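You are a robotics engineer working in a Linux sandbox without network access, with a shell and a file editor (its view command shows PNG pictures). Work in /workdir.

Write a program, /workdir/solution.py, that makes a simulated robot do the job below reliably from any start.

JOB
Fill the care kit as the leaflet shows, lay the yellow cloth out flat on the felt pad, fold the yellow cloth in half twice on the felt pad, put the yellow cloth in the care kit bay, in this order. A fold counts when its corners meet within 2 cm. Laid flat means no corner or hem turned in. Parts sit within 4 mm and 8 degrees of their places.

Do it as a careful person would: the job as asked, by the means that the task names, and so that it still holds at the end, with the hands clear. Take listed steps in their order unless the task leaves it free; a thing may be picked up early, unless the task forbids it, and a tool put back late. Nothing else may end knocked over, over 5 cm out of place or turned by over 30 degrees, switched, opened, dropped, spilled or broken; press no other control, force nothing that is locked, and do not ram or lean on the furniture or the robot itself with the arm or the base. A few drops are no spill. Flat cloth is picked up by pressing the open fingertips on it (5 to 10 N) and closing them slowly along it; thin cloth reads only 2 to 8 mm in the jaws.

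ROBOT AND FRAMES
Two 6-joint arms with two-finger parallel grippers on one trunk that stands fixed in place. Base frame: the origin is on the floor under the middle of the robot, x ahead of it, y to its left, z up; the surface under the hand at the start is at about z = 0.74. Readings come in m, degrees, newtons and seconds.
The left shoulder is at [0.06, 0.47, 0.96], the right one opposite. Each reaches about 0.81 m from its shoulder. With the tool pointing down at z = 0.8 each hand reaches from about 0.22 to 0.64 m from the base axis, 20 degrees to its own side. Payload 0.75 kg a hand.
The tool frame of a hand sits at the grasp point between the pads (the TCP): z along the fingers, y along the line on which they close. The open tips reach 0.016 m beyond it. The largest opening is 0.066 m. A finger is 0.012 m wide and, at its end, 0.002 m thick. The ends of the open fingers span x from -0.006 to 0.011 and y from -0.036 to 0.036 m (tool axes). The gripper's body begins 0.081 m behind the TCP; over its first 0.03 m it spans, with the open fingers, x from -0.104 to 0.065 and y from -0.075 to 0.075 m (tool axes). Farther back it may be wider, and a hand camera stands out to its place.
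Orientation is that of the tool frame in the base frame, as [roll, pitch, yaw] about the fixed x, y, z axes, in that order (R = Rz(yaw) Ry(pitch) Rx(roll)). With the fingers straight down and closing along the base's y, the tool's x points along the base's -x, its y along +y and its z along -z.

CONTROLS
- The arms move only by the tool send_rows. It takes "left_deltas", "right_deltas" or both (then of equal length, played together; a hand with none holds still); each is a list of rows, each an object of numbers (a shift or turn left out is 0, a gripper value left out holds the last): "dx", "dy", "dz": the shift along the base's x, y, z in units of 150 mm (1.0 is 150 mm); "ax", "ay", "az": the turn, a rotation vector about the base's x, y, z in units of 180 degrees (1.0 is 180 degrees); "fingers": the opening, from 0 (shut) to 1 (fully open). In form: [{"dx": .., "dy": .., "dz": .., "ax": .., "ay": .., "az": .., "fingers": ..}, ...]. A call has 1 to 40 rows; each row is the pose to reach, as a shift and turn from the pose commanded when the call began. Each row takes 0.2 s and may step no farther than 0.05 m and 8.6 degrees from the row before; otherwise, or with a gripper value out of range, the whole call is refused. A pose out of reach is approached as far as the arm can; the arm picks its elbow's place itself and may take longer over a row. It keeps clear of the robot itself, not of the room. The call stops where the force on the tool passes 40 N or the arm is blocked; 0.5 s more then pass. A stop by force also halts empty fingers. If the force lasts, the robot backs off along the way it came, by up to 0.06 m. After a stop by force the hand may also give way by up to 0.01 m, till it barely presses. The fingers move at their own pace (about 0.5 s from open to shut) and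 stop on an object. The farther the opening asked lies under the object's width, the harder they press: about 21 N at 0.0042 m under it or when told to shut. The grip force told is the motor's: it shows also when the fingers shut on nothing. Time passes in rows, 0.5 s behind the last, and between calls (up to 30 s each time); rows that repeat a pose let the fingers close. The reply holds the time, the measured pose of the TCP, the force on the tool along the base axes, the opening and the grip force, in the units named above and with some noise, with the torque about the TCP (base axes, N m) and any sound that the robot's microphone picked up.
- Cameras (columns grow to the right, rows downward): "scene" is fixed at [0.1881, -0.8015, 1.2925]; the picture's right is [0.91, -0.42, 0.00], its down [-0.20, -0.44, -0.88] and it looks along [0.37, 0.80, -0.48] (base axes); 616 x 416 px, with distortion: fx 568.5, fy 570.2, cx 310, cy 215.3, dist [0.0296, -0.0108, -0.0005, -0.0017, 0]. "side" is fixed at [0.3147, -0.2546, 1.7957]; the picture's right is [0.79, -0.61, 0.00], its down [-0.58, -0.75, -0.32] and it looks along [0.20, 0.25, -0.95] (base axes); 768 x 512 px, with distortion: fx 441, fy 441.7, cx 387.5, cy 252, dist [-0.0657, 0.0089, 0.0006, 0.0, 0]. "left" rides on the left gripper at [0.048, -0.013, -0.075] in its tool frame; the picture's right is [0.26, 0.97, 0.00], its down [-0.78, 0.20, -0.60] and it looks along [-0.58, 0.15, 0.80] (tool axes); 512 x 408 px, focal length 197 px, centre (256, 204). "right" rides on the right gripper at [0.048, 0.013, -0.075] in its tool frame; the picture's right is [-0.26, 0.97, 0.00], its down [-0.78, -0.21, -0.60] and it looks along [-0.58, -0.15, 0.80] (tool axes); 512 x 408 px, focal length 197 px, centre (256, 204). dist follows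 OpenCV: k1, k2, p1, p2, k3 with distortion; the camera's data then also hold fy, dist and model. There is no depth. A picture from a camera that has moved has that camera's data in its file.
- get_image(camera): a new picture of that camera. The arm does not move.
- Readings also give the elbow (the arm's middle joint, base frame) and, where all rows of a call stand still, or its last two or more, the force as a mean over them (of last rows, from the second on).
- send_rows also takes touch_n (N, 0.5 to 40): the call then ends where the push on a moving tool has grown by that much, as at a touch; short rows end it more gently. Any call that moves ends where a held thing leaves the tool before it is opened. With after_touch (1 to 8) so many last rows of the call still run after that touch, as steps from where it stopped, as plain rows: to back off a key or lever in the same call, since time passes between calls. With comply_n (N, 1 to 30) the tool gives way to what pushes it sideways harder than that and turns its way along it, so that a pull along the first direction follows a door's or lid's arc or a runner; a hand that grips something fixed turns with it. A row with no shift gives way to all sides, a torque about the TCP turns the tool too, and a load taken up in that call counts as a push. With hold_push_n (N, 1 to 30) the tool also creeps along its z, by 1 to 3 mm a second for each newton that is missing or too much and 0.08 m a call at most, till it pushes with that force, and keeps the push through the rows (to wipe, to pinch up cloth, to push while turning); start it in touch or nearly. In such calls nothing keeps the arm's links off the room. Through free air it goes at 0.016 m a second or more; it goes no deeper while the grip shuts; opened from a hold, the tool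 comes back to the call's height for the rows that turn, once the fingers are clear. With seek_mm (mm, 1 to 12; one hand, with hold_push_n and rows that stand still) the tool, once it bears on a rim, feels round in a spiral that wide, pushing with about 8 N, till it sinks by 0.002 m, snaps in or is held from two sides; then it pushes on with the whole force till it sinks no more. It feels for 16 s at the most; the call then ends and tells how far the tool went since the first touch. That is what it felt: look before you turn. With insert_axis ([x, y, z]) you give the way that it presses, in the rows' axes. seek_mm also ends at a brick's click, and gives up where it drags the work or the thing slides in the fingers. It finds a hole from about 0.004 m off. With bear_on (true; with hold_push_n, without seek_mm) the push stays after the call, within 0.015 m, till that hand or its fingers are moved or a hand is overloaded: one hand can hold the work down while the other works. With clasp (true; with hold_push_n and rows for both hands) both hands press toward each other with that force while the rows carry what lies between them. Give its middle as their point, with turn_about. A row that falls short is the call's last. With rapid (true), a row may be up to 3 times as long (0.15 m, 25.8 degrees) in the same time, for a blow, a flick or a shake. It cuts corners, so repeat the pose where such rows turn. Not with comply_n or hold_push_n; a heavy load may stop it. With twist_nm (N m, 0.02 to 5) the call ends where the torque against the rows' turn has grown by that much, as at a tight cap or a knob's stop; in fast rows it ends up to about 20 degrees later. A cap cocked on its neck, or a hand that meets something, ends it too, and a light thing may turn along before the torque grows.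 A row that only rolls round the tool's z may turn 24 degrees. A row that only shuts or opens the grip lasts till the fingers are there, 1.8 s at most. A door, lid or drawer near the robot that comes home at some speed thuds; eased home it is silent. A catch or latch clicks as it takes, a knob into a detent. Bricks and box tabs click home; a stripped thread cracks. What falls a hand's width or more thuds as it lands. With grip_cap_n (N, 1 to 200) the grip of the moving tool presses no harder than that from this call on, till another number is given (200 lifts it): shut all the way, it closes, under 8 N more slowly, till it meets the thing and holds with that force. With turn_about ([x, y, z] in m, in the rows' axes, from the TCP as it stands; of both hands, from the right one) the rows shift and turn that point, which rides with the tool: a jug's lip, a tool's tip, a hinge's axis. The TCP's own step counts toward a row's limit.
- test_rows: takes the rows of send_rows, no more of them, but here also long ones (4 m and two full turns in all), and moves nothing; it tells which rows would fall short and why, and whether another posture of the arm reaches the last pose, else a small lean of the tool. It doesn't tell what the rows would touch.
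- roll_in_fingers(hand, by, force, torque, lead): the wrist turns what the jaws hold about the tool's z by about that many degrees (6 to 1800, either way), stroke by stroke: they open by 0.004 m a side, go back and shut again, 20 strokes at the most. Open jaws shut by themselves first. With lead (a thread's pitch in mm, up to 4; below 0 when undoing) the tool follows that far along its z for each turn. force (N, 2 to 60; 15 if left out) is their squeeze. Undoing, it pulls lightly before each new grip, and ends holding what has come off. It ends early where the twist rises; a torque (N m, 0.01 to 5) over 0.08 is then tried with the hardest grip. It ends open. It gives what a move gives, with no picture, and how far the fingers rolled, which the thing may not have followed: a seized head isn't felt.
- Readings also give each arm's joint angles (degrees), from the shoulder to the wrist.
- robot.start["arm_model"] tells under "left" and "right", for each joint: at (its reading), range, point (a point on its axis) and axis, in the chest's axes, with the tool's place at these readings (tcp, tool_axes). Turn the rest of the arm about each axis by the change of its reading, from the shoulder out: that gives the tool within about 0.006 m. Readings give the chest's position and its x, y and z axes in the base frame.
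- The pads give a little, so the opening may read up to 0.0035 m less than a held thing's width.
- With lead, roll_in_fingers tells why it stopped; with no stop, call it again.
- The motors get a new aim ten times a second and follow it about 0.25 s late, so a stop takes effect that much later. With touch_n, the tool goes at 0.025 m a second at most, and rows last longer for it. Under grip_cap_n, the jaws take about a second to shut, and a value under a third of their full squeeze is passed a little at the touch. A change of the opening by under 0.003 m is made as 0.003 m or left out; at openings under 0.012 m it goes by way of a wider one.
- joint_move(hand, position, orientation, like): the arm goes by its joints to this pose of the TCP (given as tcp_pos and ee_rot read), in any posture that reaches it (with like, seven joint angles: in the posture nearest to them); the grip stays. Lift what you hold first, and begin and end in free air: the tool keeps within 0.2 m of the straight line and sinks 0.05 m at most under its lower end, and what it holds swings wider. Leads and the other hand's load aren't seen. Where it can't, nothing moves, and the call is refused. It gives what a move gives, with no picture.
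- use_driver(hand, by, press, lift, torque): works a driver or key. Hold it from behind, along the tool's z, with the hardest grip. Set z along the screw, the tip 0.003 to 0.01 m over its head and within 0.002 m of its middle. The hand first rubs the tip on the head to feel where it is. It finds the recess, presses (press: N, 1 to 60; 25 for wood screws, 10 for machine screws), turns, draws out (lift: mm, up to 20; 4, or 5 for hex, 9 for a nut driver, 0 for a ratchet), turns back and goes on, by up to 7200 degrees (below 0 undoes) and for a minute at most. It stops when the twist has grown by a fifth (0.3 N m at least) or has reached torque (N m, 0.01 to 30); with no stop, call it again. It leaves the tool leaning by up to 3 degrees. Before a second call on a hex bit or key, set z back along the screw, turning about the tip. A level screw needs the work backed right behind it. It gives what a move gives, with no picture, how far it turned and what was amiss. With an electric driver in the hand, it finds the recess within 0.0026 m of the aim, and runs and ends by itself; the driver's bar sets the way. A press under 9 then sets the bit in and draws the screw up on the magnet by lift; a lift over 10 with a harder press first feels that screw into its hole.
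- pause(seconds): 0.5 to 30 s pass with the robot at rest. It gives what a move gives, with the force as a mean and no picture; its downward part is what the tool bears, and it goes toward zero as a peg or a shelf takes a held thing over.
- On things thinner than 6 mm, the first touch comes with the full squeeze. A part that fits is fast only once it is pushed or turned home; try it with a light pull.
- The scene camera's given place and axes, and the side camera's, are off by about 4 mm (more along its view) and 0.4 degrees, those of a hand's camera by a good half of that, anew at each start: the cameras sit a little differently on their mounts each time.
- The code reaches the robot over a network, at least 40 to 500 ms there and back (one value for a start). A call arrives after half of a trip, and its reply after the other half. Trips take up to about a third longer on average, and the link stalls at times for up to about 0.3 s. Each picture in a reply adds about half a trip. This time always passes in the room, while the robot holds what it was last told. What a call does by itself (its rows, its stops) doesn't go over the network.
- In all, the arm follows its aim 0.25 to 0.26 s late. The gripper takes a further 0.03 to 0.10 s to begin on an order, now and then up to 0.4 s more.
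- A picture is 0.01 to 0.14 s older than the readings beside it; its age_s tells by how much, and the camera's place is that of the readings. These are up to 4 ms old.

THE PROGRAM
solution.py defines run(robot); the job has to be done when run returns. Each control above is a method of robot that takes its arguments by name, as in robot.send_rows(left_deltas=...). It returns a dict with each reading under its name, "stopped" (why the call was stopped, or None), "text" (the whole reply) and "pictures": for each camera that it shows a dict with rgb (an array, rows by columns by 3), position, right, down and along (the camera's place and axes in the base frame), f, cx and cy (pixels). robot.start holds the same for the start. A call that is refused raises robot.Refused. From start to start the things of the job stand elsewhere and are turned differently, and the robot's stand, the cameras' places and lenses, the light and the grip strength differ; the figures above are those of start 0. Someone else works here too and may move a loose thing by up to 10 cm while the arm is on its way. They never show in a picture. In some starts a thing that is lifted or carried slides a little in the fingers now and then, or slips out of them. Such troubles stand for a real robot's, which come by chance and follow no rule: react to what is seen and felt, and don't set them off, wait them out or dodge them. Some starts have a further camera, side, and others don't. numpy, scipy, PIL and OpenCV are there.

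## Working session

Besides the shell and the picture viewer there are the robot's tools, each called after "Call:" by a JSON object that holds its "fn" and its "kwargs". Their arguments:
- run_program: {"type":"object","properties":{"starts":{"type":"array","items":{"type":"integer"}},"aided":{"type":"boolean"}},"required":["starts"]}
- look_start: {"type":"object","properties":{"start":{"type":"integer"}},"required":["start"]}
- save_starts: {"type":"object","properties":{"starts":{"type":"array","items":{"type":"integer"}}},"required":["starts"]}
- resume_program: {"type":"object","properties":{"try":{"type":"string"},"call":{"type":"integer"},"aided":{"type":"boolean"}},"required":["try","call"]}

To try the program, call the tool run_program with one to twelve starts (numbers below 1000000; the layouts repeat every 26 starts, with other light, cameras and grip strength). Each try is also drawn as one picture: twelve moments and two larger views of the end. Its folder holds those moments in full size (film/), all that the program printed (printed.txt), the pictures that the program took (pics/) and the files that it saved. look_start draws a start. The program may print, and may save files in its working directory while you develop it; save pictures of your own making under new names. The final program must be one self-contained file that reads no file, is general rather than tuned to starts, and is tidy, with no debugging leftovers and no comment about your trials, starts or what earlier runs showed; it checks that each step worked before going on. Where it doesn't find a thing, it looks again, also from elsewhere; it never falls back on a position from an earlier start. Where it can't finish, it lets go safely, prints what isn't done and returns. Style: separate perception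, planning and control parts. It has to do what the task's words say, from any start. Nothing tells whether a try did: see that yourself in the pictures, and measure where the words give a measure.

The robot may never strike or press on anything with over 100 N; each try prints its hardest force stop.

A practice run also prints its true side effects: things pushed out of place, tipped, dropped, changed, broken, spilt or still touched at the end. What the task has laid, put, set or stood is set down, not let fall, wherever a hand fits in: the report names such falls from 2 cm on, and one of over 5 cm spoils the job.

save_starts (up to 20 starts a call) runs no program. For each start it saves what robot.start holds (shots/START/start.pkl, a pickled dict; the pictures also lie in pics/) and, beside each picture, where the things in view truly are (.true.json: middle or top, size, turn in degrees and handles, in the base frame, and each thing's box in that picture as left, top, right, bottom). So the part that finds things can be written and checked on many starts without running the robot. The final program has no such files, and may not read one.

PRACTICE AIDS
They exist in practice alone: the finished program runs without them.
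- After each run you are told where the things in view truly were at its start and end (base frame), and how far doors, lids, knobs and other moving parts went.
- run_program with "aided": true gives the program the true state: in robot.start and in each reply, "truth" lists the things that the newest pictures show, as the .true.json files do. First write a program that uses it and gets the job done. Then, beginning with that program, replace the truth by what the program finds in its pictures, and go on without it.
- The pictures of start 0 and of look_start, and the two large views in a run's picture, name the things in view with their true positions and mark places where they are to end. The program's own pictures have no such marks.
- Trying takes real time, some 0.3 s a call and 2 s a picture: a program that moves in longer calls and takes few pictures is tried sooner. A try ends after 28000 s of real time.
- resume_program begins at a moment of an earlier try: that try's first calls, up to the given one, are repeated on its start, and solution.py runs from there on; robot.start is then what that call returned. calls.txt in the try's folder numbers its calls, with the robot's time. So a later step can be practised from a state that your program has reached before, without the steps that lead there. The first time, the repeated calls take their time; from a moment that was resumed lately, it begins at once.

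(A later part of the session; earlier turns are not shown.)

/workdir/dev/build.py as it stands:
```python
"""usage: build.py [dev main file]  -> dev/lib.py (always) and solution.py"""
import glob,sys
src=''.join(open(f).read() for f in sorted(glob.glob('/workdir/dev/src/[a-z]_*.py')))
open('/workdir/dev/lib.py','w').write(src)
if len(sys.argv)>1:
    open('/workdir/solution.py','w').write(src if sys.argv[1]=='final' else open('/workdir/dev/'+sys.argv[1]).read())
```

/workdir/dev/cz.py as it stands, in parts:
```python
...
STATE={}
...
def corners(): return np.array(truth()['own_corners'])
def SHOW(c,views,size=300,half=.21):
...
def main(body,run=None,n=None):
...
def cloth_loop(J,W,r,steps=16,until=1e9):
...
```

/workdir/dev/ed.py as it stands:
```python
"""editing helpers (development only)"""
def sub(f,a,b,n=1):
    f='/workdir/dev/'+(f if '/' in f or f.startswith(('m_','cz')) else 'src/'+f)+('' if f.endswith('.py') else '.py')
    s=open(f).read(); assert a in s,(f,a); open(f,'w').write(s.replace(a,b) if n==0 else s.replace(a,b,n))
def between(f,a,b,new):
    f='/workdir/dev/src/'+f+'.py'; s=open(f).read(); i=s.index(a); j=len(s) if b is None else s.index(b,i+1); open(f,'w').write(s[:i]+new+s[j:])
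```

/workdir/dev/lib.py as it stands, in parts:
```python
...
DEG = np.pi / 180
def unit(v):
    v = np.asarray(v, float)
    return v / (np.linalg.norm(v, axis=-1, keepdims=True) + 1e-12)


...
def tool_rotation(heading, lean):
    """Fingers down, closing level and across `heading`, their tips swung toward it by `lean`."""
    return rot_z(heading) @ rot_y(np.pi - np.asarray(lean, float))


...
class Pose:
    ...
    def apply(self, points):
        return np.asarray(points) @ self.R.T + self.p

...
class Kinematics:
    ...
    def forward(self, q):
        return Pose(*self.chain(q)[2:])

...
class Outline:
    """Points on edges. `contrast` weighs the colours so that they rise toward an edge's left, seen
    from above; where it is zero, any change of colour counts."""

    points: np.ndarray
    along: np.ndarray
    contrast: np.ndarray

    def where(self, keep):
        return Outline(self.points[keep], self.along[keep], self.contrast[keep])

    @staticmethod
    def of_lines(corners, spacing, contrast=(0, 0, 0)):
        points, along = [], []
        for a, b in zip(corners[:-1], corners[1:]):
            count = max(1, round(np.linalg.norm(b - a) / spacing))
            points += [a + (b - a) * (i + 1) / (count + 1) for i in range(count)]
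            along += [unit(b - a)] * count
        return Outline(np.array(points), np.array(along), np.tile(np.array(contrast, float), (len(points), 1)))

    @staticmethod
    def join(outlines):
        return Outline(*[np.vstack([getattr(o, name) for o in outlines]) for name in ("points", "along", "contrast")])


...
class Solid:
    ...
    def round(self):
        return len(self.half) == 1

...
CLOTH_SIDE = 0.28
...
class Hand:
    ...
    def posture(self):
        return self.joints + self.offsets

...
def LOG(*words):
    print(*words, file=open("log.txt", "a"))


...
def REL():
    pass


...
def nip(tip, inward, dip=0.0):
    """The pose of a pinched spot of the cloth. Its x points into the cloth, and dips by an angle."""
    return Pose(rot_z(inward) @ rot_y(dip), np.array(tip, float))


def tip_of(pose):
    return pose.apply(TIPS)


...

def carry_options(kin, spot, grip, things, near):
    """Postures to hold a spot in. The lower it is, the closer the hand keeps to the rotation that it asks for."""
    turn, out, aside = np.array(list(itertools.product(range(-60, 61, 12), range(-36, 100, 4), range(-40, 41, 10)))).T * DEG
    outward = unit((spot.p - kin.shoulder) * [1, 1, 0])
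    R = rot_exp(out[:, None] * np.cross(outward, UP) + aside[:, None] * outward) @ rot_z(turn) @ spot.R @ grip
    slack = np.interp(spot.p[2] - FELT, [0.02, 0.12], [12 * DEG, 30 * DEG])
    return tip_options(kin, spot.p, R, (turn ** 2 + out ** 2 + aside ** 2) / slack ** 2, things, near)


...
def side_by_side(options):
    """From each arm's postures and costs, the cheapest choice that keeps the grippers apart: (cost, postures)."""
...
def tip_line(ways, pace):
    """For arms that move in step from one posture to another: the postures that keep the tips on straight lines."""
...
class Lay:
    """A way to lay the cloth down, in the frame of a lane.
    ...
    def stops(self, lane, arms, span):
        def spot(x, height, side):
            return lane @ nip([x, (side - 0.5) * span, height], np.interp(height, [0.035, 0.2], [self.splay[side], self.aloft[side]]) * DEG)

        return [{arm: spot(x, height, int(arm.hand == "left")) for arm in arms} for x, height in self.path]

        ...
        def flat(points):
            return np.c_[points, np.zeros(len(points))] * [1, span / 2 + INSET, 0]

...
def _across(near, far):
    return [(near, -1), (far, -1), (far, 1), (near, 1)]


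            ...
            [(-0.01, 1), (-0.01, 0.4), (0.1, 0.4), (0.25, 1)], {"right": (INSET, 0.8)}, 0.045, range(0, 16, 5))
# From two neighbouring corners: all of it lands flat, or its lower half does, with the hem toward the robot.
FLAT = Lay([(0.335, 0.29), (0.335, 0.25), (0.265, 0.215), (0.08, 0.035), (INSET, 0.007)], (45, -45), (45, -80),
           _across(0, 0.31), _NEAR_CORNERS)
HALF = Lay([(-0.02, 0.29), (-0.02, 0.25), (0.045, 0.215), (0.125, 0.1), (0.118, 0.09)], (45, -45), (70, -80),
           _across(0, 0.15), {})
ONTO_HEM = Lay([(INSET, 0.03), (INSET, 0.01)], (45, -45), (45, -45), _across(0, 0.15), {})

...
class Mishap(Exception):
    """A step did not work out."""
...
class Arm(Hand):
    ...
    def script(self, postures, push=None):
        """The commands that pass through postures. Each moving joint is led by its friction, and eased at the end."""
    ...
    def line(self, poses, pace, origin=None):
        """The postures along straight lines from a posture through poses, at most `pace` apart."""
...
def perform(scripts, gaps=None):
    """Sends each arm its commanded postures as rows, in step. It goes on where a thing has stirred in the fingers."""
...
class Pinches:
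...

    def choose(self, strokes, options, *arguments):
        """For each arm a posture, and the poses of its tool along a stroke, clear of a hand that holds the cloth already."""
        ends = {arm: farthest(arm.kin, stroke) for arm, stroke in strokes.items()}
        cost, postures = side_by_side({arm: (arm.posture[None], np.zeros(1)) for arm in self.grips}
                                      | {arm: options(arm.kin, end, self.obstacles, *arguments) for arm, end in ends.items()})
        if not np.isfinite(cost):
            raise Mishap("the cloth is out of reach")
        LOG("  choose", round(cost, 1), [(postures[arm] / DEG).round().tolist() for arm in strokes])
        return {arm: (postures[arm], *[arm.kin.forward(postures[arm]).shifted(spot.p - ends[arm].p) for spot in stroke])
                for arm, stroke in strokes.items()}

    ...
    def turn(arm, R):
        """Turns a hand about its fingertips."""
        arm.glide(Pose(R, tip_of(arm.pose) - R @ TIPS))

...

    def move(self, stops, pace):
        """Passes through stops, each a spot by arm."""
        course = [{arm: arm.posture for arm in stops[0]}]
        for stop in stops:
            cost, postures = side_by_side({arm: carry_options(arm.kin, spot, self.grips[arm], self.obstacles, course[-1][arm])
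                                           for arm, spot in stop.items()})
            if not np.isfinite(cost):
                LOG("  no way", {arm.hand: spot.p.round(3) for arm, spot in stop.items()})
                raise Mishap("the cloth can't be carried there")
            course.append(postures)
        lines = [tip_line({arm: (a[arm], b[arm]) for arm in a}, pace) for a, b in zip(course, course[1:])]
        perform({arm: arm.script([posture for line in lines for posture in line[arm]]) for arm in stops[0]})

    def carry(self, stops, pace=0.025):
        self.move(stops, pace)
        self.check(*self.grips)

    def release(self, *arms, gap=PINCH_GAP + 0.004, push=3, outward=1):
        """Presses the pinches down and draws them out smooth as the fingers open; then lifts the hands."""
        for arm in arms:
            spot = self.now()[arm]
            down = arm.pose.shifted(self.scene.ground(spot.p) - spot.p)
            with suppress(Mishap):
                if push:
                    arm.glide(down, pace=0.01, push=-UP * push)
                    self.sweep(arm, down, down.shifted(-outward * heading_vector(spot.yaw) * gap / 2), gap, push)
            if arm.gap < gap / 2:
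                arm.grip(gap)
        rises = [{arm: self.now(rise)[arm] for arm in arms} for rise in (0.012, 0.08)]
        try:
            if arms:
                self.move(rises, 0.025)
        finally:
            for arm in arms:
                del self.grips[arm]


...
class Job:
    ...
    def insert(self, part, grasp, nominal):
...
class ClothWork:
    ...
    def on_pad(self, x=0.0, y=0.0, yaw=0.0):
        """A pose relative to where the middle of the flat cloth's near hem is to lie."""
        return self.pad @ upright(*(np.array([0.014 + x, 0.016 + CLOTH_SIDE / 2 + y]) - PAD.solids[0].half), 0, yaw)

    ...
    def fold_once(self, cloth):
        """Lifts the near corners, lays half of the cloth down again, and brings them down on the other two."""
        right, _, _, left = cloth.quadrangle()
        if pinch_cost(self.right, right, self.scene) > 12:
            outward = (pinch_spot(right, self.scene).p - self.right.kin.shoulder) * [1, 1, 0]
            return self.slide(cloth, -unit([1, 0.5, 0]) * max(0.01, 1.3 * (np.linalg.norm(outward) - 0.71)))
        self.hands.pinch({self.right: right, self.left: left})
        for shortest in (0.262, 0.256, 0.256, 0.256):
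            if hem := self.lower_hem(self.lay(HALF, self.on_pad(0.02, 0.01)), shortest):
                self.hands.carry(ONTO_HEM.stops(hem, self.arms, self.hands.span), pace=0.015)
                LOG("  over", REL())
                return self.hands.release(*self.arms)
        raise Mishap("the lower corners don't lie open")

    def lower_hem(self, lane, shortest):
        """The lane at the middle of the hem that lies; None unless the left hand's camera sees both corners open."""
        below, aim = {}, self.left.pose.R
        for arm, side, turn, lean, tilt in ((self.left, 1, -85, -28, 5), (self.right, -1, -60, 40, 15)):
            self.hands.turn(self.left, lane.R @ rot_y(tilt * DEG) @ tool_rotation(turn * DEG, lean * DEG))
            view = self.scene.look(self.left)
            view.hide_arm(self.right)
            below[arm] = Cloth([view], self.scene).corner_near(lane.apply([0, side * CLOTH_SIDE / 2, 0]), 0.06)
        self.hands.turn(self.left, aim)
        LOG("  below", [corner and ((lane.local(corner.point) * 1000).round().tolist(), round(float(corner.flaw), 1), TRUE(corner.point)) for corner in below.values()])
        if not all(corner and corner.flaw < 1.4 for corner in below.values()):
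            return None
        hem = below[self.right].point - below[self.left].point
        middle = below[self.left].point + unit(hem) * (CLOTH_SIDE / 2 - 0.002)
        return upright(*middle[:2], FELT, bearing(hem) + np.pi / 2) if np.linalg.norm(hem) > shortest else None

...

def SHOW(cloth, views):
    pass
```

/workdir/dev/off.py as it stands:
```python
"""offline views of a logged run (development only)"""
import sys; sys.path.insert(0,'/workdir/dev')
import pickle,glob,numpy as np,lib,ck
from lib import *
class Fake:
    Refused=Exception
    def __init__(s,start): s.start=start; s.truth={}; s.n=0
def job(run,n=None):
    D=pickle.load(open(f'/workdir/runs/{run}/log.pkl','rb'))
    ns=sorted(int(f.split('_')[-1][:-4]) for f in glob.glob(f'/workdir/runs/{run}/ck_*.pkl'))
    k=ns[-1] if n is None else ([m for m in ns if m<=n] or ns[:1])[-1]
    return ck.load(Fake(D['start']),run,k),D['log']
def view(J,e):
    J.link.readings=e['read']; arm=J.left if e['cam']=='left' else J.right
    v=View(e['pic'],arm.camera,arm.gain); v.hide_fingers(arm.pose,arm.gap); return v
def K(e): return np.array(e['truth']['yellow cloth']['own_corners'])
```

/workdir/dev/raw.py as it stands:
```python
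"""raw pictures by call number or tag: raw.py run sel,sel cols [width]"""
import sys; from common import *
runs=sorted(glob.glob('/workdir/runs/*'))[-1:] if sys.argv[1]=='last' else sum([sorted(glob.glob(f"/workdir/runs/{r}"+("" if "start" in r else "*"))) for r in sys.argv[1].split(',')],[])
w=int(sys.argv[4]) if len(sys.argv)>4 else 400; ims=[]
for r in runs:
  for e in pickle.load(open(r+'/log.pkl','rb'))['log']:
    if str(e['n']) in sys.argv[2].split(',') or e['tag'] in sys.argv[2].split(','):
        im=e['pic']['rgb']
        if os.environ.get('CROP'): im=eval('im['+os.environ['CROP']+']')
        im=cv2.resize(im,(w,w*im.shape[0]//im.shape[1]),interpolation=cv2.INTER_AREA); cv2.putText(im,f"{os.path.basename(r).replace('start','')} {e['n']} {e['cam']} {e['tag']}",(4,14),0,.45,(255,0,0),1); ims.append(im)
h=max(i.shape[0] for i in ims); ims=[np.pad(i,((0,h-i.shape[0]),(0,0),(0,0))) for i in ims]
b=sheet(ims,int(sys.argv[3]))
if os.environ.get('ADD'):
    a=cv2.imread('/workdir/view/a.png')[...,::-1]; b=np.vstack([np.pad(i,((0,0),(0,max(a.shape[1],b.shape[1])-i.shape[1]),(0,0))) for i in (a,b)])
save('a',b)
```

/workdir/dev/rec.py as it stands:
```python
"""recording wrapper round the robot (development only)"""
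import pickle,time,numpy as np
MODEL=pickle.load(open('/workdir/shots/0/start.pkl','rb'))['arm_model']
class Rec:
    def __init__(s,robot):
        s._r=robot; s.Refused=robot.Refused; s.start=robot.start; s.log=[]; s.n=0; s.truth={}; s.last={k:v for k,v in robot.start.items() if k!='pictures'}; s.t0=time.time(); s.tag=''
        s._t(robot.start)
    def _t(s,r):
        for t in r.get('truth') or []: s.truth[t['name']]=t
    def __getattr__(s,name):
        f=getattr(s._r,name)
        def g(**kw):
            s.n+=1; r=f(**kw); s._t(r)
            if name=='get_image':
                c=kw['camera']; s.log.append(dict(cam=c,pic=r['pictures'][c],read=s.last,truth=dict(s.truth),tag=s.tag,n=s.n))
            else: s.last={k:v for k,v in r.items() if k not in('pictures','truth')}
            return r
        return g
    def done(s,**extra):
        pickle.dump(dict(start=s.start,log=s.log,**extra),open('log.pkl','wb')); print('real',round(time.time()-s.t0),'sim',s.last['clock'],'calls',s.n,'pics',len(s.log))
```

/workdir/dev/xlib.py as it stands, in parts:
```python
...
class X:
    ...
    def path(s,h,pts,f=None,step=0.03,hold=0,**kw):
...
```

```bash
cd /workdir/dev; cat > /tmp/e1.py <<'EOF'
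from ed import *
sub('d_zcloth',"""HALF = Lay([(-0.02, 0.29), (-0.02, 0.25), (0.045, 0.215), (0.125, 0.1), (0.118, 0.09)], (45, -45), (70, -80),
           _across(0, 0.15), {})
""","""# Its far hem stays down all the while, so that it can't curl: it is drawn back, and rolls over as the hands go forward.
HALF = Lay([(-0.06, 0.11), (-0.11, 0.2), (0.08, 0.2), (0.125, 0.1), (0.118, 0.09)], (45, -45), (45, -45), _across(0, 0.15), {})
""")
sub('d_zcloth',"# From two neighbouring corners: all of it lands flat, or its lower half does, with the hem toward the robot.","# From two neighbouring corners: all of it lands flat.")
sub('d_zcloth',"def carry_options(kin, spot, grip, things, near):","def carry_options(kin, spot, grip, things, near, ease):")
sub('d_zcloth',"[12 * DEG, 30 * DEG])","[12 * DEG, 30 * DEG]) * ease")
between('e_zcloth',"    @staticmethod\n    def turn(","    @staticmethod\n    def holds",'''    def turn(self, arm, R):
        """Turns a hand about its fingertips, as near to a rotation as it can."""
        self.move([{arm: Pose(R @ self.grips[arm].T, tip_of(arm.pose))}], ease=0.15)

''')
between('e_zcloth',"    def move(","    def carry(",'''    def move(self, stops, pace=0.025, ease=1.0):
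        """Passes through stops, each a spot by arm. `ease` is how freely the hands may turn from what the spots ask for."""
        course = [{arm: arm.posture for arm in stops[0]}]
        for stop in stops:
            cost, postures = side_by_side(self.standing() | {
                arm: carry_options(arm.kin, spot, self.grips[arm], self.obstacles, course[-1][arm], ease) for arm, spot in stop.items()})
            if not np.isfinite(cost):
                LOG("  no way", {arm.hand: spot.p.round(3) for arm, spot in stop.items()})
                raise Mishap("the cloth can't be carried there")
            course.append(postures)
        lines = [tip_line({arm: (a[arm], b[arm]) for arm in stops[0]}, pace) for a, b in zip(course, course[1:])]
        perform({arm: arm.script([posture for line in lines for posture in line[arm]]) for arm in stops[0]})

''')
sub('e_zcloth',"""        cost, postures = side_by_side({arm: (arm.posture[None], np.zeros(1)) for arm in self.grips}
                                      | {arm: options(arm.kin, end, self.obstacles, *arguments) for arm, end in ends.items()})
""","""        cost, postures = side_by_side(self.standing() | {arm: options(arm.kin, end, self.obstacles, *arguments) for arm, end in ends.items()})
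""")
sub('e_zcloth',"    def choose(","""    def standing(self):
        return {arm: (arm.posture[None], np.zeros(1)) for arm in self.grips}

    def choose(""")
sub('e_zcloth',"self.move(rises, 0.025)","self.move(rises)")
between('g_cloth',"        for shortest in (0.262","    def lower_hem",'''        span = self.hands.span + 0.005
        lane = HALF.lane(self.scene, self.arms, self.arms, span, self.on_pad(0.01, 0.01))
        self.around = lane.apply([0.07, 0, 0])
        for shortest in (0.262, 0.256, 0.256):
            if SNAP:
                for stop in HALF.stops(lane, self.arms, span): self.hands.carry([stop]); SNAP()
            else: self.hands.carry(HALF.stops(lane, self.arms, span))
            if hem := self.lower_hem(lane, shortest):
                self.hands.carry(ONTO_HEM.stops(hem, self.arms, span), pace=0.015)
                LOG("  over", REL())
                return self.hands.release(*self.arms)
        raise Mishap("the lower corners don't lie open")

''')
sub('g_cloth',"""        middle = below[self.left].point + unit(hem) * (CLOTH_SIDE / 2 - 0.002)
""","""        middle = below[self.left].point + hem / 2
""")
sub('g_cloth',"def SHOW(cloth, views):","SNAP = None\n\n\ndef SHOW(cloth, views):")
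EOF
PYTHONPATH=. python /tmp/e1.py; cat > m_r.py <<'EOF'
import sys; sys.path.insert(0,'/workdir/dev')
from cz import *
def snap():
    r=STATE['r']; t=r.tag; r.tag='snap'; r.get_image(camera='scene'); r.tag=t; LOG('  snap',(corners()*1000).round().astype(int).tolist())
lib.SNAP=snap
def body(J,W,r):
    cloth_loop(J,W,r,4,1e9)
run=main(body,'102_start0',143)
EOF
python build.py m_r.py; cat > /tmp/t.py <<'EOF'
from off import *
J,L=job('102_start1')
for e in L:
    if 95<e['n']<112: print(e['n'],e['cam'],e['read']['right_joint angles'],e['read']['left_joint angles'],e['read']['left_tcp_pos'],e['read']['right_tcp_pos'])
# dry run of the fold's planning
lib.LOG=print
for s,n in ((0,143),(13,135),(4,194)):
    J,L=job(f'102_start{s}',n); W=J.W; H=W.hands
    e=[e for e in L if e['tag']=='hang' and e['n']>n][0]; J.link.readings=e['read']
    H.grips={J.right:nip([0,0,0],45*DEG).R.T@tool_rotation(55*DEG,30*DEG),J.left:nip([0,0,0],-45*DEG).R.T@tool_rotation(-45*DEG,0)}
    lane=HALF.lane(J.scene,J.arms,J.arms,.21,W.on_pad(.01,.01)); near={a:a.posture for a in J.arms}
    for stop in HALF.stops(lane,J.arms,.21)+ONTO_HEM.stops(lane,J.arms,.21):
        c,q=side_by_side({a:carry_options(a.kin,sp,H.grips[a],H.obstacles,near[a],1) for a,sp in stop.items()}); near=q
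        print(round(c,1),[(v/DEG).round().astype(int).tolist() for v in q.values()])
EOF
PYTHONPATH=.:$PYTHONPATH python /tmp/t.py
```

```text
100 right [66.0, 41.2, 0.0, 51.6, -1.6, 82.2, 1.7] [37.1, 18.8, 0.0, 101.7, -2.9, 78.9, -23.2] [0.3415, 0.2693, 0.8841] [0.2928, 0.0386, 0.9328]
111 left [0.9, -15.4, 0.0, 119.9, -1.8, 60.3, 1.7] [68.5, 15.2, 0.0, 52.9, -0.5, 109.4, 49.1] [0.2168, 0.0766, 1.1458] [0.3806, -0.4706, 0.9971]
lane [0.4   0.2   0.743] 0 0.0
0.8 [[24, 9, 118, 11, 58, -27], [63, 44, 63, 2, 47, -5]]
0.4 [[28, -12, 124, 11, 66, -22], [68, 32, 68, -1, 50, 2]]
0.3 [[22, 18, 86, 0, 73, -24], [53, 47, 45, 1, 45, -2]]
0.5 [[20, 35, 78, 0, 68, -25], [50, 58, 45, 5, 30, -9]]
0.4 [[20, 34, 81, 0, 65, -25], [50, 58, 49, 5, 28, -8]]
0.3 [[24, 29, 105, 0, 47, -21], [57, 60, 49, -1, 41, 3]]
0.0 [[24, 31, 105, 0, 44, -21], [57, 62, 49, -1, 39, 3]]
lane [0.456 0.193 0.743] 0 0.0
0.7 [[22, 17, 106, 11, 62, -41], [60, 44, 66, -5, 37, 8]]
0.4 [[24, -3, 114, 11, 67, -25], [65, 33, 67, -7, 46, 14]]
0.9 [[20, 29, 68, 0, 79, -25], [51, 51, 43, -7, 37, 13]]
1.8 [[18, 47, 55, 0, 78, -27], [48, 64, 38, -7, 24, 11]]
1.5 [[19, 46, 59, 0, 75, -27], [48, 63, 42, -9, 21, 13]]
0.7 [[22, 39, 85, 0, 60, -24], [52, 62, 48, 3, 32, -5]]
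0.5 [[22, 39, 90, 0, 51, -24], [52, 64, 48, 3, 30, -5]]
lane [0.408 0.237 0.743] 0 0.0
1.1 [[18, 10, 117, 10, 62, -45], [64, 50, 52, 2, 48, -3]]
0.5 [[20, -15, 126, 11, 66, -30], [69, 38, 59, -2, 49, 3]]
0.9 [[17, 17, 87, 0, 72, -29], [55, 49, 48, 0, 29, 0]]
1.8 [[15, 34, 79, 0, 67, -30], [51, 65, 36, 4, 25, -6]]
1.4 [[16, 34, 82, 0, 65, -30], [52, 64, 40, 4, 22, -6]]
0.7 [[19, 28, 106, 0, 46, -27], [58, 65, 43, -3, 35, 6]]
0.6 [[19, 30, 107, 0, 43, -27], [58, 67, 42, -3, 33, 6]]
```

Call:
{"fn": "resume_program", "kwargs": {"try": "102_start0", "call": 143, "aided": true}}

```text
start 0: the program ran to its end; ended at 412 s after 115 calls; force stops 0; side effects: none; picture: runs/104_start0/film.png
truly, at the start (base frame, m): care kit tray middle [0.501, -0.112, 0.753], turned -95.0 degrees; small oil bottle middle [0.746, -0.207, 0.783], turned -114.0 degrees; beeswax tin middle [0.707, -0.355, 0.752], turned -89.0 degrees; round wax dauber middle [0.672, -0.287, 0.776], turned -94.0 degrees; cork rubbing block middle [0.628, -0.389, 0.756], turned -110.0 degrees; cream filler stick middle [0.456, -0.35, 0.774], turned -77.0 degrees; orange filler stick middle [0.485, -0.291, 0.774], turned -77.0 degrees; red filler stick middle [0.496, -0.34, 0.774], turned -77.0 degrees; black filler stick middle [0.444, -0.301, 0.774], turned -77.0 degrees; yellow cloth middle [0.54, 0.24, 0.763], its own corners [[0.505, 0.229, 0.744], [0.56, 0.159, 0.744], [0.48, 0.21, 0.769], [0.612, 0.332, 0.748]], 20% lying open; felt pad top [0.555, 0.215, 0.743], turned -90.0 degrees; care kit bay top [0.448, -0.107, 0.746], turned -95.0 degrees; wax stick block middle [0.47, -0.32, 0.749], turned -77.0 degrees
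truly, at the end (base frame, m): care kit tray middle [0.501, -0.112, 0.753], turned -95.0 degrees; small oil bottle middle [0.746, -0.207, 0.783], turned -114.0 degrees; beeswax tin middle [0.707, -0.355, 0.752], turned -89.0 degrees; round wax dauber middle [0.672, -0.287, 0.776], turned -94.0 degrees; cork rubbing block middle [0.628, -0.389, 0.756], turned -110.0 degrees; cream filler stick middle [0.456, -0.35, 0.774], turned -77.0 degrees; orange filler stick middle [0.485, -0.291, 0.774], turned -77.0 degrees; red filler stick middle [0.496, -0.34, 0.774], turned -77.0 degrees; black filler stick middle [0.444, -0.301, 0.774], turned -77.0 degrees; yellow cloth middle [0.455, -0.104, 0.753], its own corners [[0.376, -0.049, 0.751], [0.407, -0.021, 0.758], [0.409, -0.019, 0.759], [0.408, -0.136, 0.75]], 28% lying open; felt pad top [0.555, 0.215, 0.743], turned -90.0 degrees; care kit bay top [0.448, -0.107, 0.746], turned -95.0 degrees; wax stick block middle [0.47, -0.32, 0.749], turned -77.0 degrees
real 345 sim 411.8 calls 258 pics 32
```

```bash
cd /workdir/dev; d=$(ls -d ../runs/* | tail -1); grep -v -E "^ck|reg " $d/log.txt | cut -c1-230; CROP="20:330,130:520" python raw.py last snap 5 380; ADD=1 python raw.py last lower_hem,fold_once,fold_again,stow 5 380
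```

```text
shape 0.988 [282. 280.] [281, 274, 266, 270] 0.98 [0.3, 0.6, 1.6, 0.5] [[-5, 4], [3, 0], [3, 13], [-4, 4]] (1.0, [[0, 0, 0], [-15, 260, -9], [-274, 270, -9], [-273, 1, -9]], [259, 261, 269, 273, 366, 385])
[145] t=232 fold_once
  choose 0.8 [[58.0, 64.0, 44.0, -7.0, 51.0, 18.0], [28.0, 33.0, 104.0, 0.0, 43.0, -14.0]]
  pinch right 0.2 [-26, -21, -22] [-3.0, 5.0, 2.0] gap 0.0022
  pinch left 0.5 [-17, 19, -17] [1.0, 1.0, 1.0] gap 0.0024
lane [0.4   0.199 0.743] 0 0.0
  snap [[542, 57, 753], [528, 316, 744], [318, 316, 865], [329, 82, 869]]
  snap [[406, 74, 753], [377, 327, 744], [268, 314, 952], [278, 79, 955]]
  snap [[409, 76, 744], [446, 339, 757], [456, 315, 954], [468, 75, 952]]
  snap [[409, 76, 744], [455, 332, 761], [502, 315, 856], [511, 76, 847]]
  snap [[409, 76, 744], [455, 332, 761], [496, 316, 843], [505, 76, 840]]
[169] t=267 lower_hem
  below [([49.0, 151.0, -3.0], 2.0, [-5, 19, -21]), ([15.0, -130.0, -3.0], 0.9, [5, -7, -4])]
  snap [[409, 76, 744], [441, 346, 754], [319, 305, 868], [333, 76, 863]]
  snap [[409, 76, 747], [374, 336, 744], [268, 308, 953], [282, 78, 955]]
  snap [[403, 77, 744], [435, 343, 757], [458, 308, 954], [468, 75, 951]]
  snap [[403, 76, 744], [446, 338, 763], [503, 308, 859], [512, 77, 851]]
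  snap [[403, 76, 744], [446, 338, 763], [495, 309, 846], [503, 78, 838]]
[184] t=290 lower_hem
  below [([38.0, 155.0, -3.0], 1.9, [-7, 16, -23]), ([8.0, -127.0, -3.0], 1.2, [4, -4, -4])]
  snap [[403, 76, 744], [437, 347, 756], [321, 308, 865], [331, 76, 866]]
  snap [[405, 75, 749], [372, 337, 743], [267, 312, 951], [284, 77, 957]]
  snap [[403, 78, 744], [437, 345, 757], [457, 309, 956], [470, 77, 953]]
  snap [[403, 78, 744], [450, 339, 764], [504, 310, 857], [511, 75, 851]]
  snap [[403, 78, 744], [450, 339, 764], [497, 310, 845], [505, 76, 839]]
[199] t=314 lower_hem
  below [([39.0, 157.0, -3.0], 1.1, [-10, 17, -23]), ([9.0, -128.0, -3.0], 1.1, [5, -7, -4])]
  over (0.53, [[0, 0, 0], [47, 261, 20], [48, 247, 24], [35, 14, 21]], [15, 43, 233, 247, 253, 266])
shape 0.487 [141. 287.] [140, 280, 131, 279] 0.94 [0.4, 0.5, 0.6, 1.1] [[-6, 3], [109, -20], [127, -8], [2, 15]] (0.5, [[0, 0, 0], [38, 268, 14], [33, 264, 9], [24, 2, 11]], [8, 26, 262, 266, 266, 271])
[217] t=344 fold_again
  choose 0.0 [[46.0, 57.0, 56.0, -1.0, 68.0, 38.0]]
  scoop left [-1.  -1.5  1.9] gap 0.0
MISHAP the cloth is not in the fingers
[223] t=353 put_down
shape 0.489 [140. 286.] [137, 281, 132, 278] 0.96 [0.4, 0.4, 0.6, 1.2] [[-6, 2], [101, -33], [127, -8], [1, 14]] (0.5, [[0, 0, 0], [40, 268, 14], [35, 264, 9], [28, 14, 22]], [8, 38, 250, 254, 266, 271])
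[232] t=365 fold_again
  choose 0.0 [[46.0, 56.0, 57.0, -1.0, 68.0, 38.0]]
  scoop left [-2.1 -3.3  2. ] gap 0.0012
MISHAP the cloth is not in the fingers
[239] t=379 put_down
shape 0.246 [148. 140.] [141, 141, 133, 133] 0.93 [0.5, 0.6, 0.6, 1.0] [[-34, 1], [104, -25], [125, 2], [-1, 11]] (0.25, [[0, 0, 0], [-1, 13, 1], [-6, 9, -2], [3, -112, 10]], [7, 11, 13, 112, 122, 125])
[246] t=388 stow
  stow left [[0.01, 0.341, 0.017], [0.0, 0.14, 0.035], [0.0, 0.1, 0.045], [0.0, 0.02, 0.04], [-0.0, -0.042, 0.025], [-0.0, -0.042, 0.013]]
  choose 0.0 [[33.0, 45.0, 80.0, -3.0, 57.0, 24.0]]
  scoop left [-1.1 -4.6  3.2] gap 0.006
```

View /workdir/view/a.png

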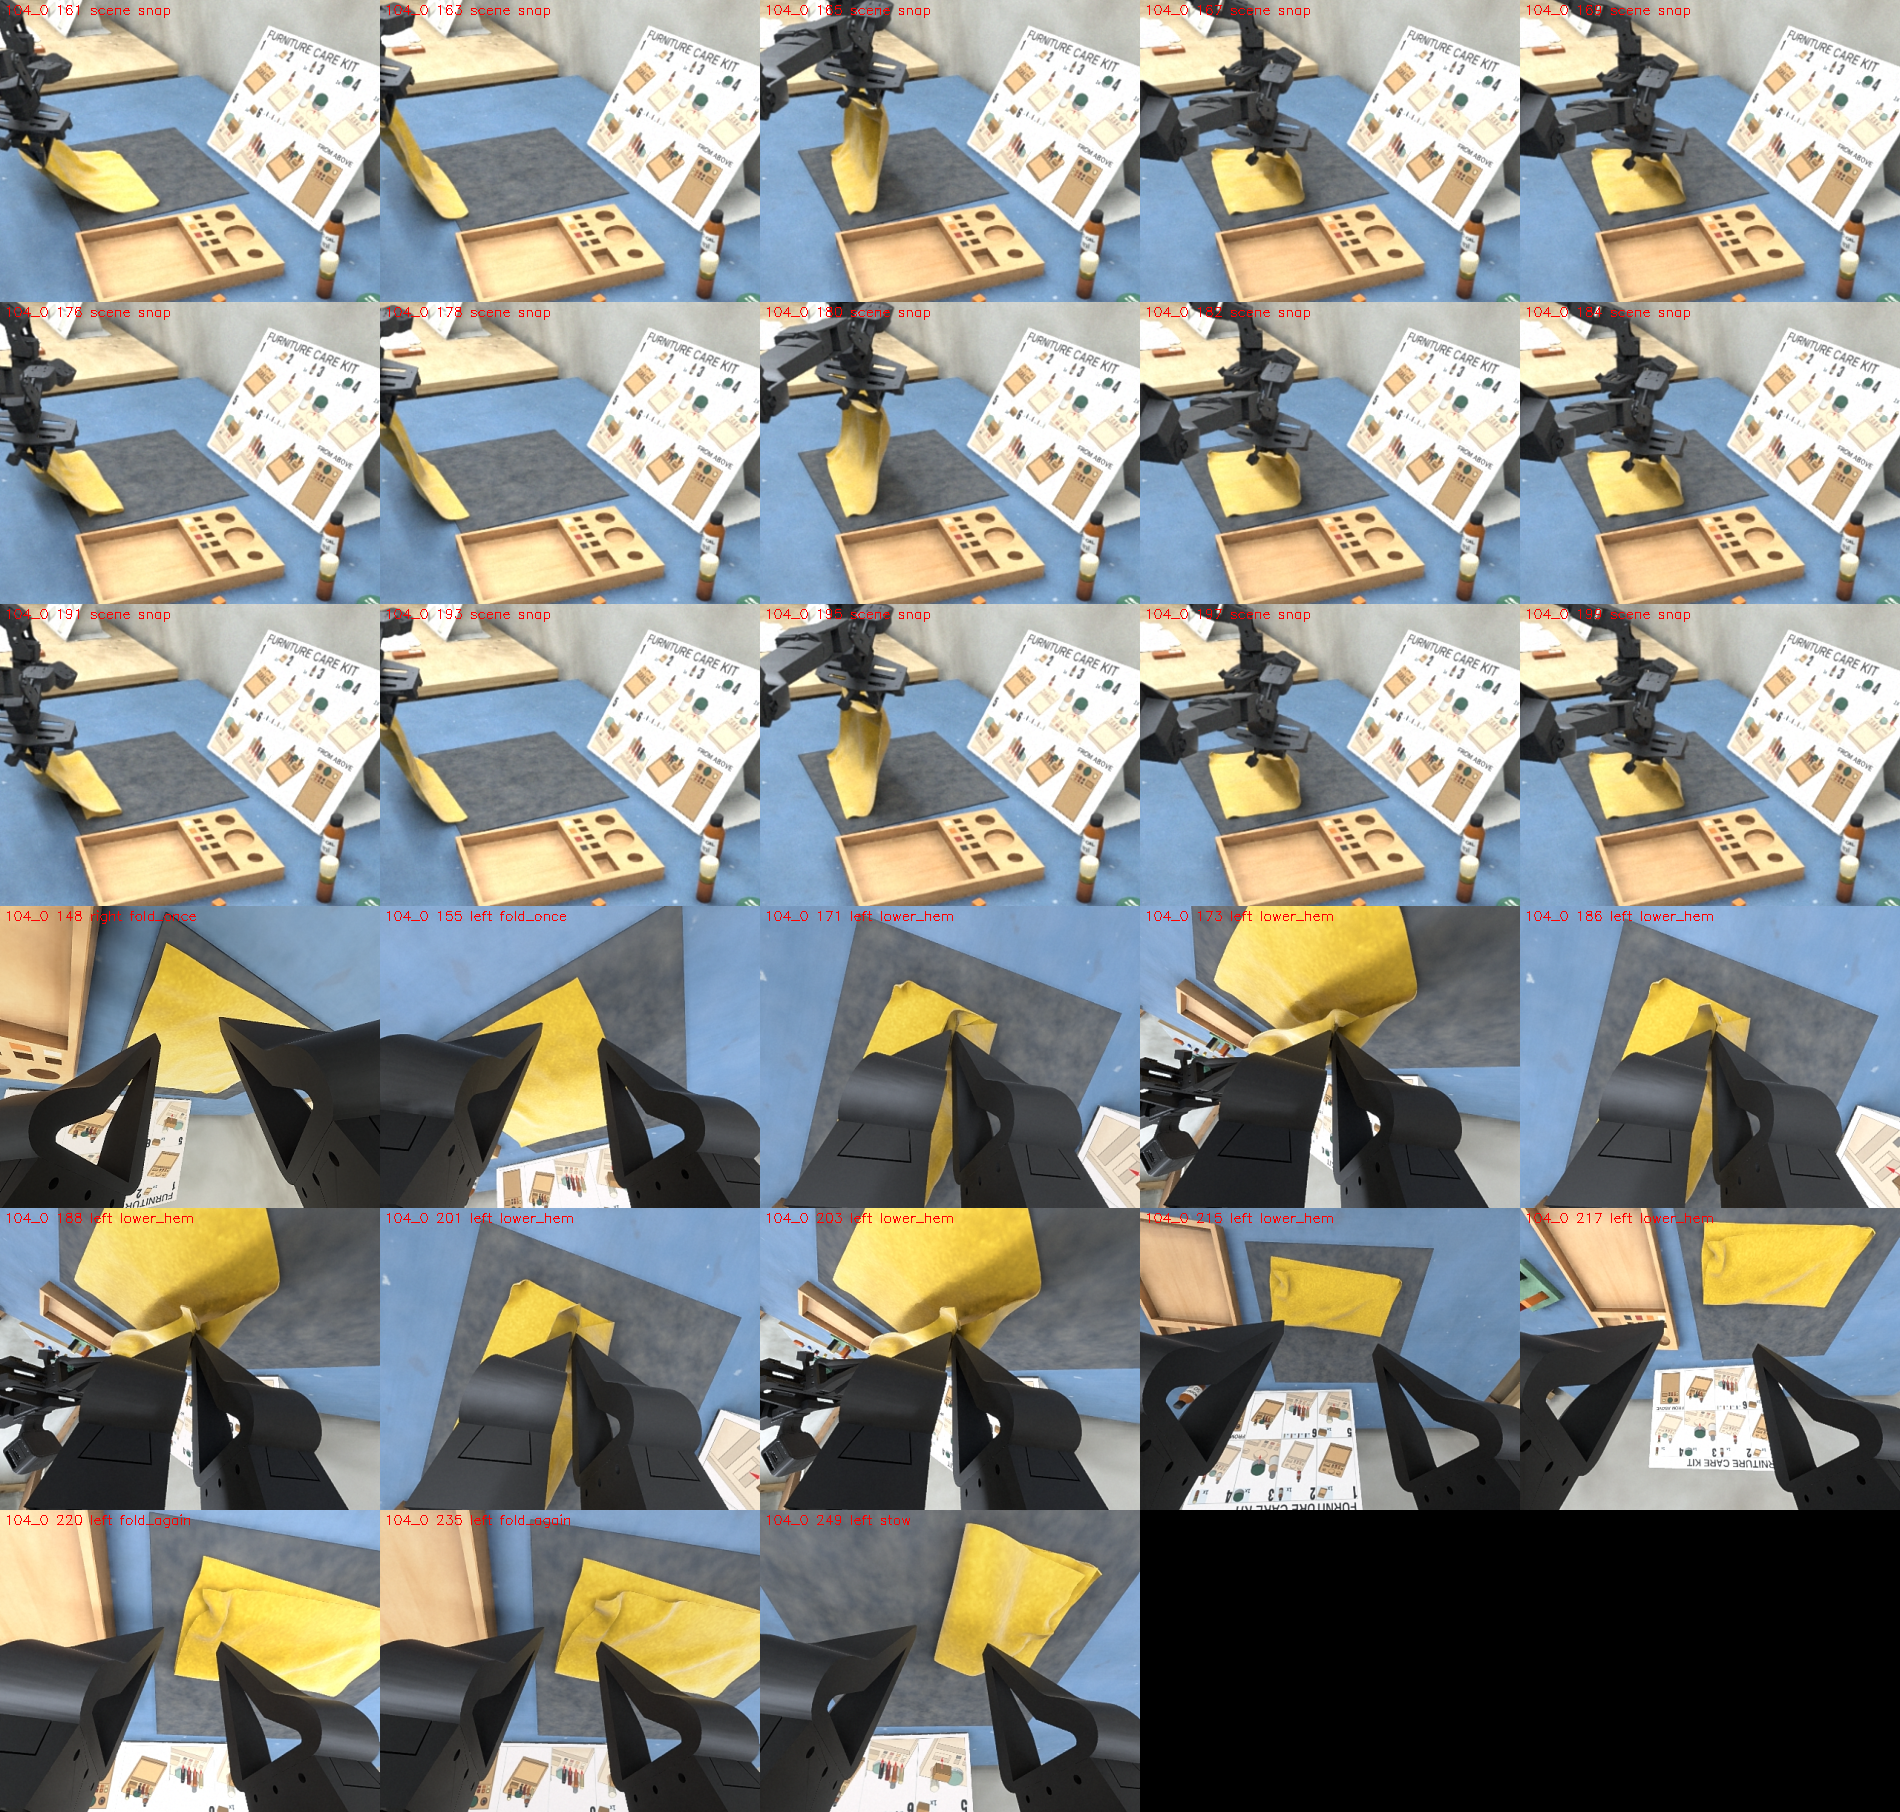

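```bash
cd /workdir/runs; grep -H -A3 "  scoop" 0[89]*/log.txt | grep -E "scoop|shape" | sed -E 's/\[\[0, 0, 0\].*\]\], //; s/shape ([0-9.]+) .* \(/shape \1 (/' | cut -c1-110 | tail -24; cd ../dev; CROP="0:260,100:460" python raw.py last 220,235,249 3 600
```

```text
081_start0/log.txt:  scoop left [-0.4 -0.5  2.2] gap 0.0024
081_start0/log.txt:  scoop left [-1.3 -5.1  4. ] gap 0.0084
081_start0/log.txt:  scoop right [ 3.7 -9.4  0.5] gap 0.012
082_start0/log.txt:  scoop left [ 0.2 -3.6  6.4] gap 0.0028
082_start0/log.txt:  scoop left [-0.7 -3.3  2.3] gap 0.0096
083_start1/log.txt:  scoop left [-0.8 -1.4  1.9] gap 0.0022
083_start1/log.txt-shape 0.357 (0.36, [8, 40, 40, 172, 174, 194])
083_start2/log.txt:  scoop left [-1.2 -2.1  2.3] gap 0.0018
083_start2/log.txt-shape 0.257 (0.25, [10, 17, 26, 30, 31, 40])
083_start2/log.txt:  scoop left [-1.1 -3.9  2.7] gap 0.0035
083_start2/log.txt-shape 0.259 (0.25, [9, 13, 17, 24, 29, 34])
087_start0/log.txt:  scoop right [-1.9  1.   1.8] gap 0.0024
087_start0/log.txt:  scoop left [-0.2 -1.8  1. ] gap 0.0024
088_start0/log.txt:  scoop right [-4.   3.7  2. ] gap 0.0022
088_start0/log.txt:  scoop left [ 0.4 -1.6  0.2] gap 0.0022
089_start0/log.txt:  scoop left [-1.1 -2.9  3.7] gap 0.0028
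090_start0/log.txt:  scoop left [ 1.6 -0.4  4. ] gap 0.0028
093_start4/log.txt:  scoop left [-0.5  1.   0.7] gap 0.0015
093_start4/log.txt-shape 0.275 (0.27, [15, 68, 73, 86, 101, 133])
099_start2/log.txt:  scoop left [2.1 0.1 4.8] gap 0.0032
099_start2/log.txt-shape 0.263 (0.27, [6, 7, 7, 9, 9, 10])
```

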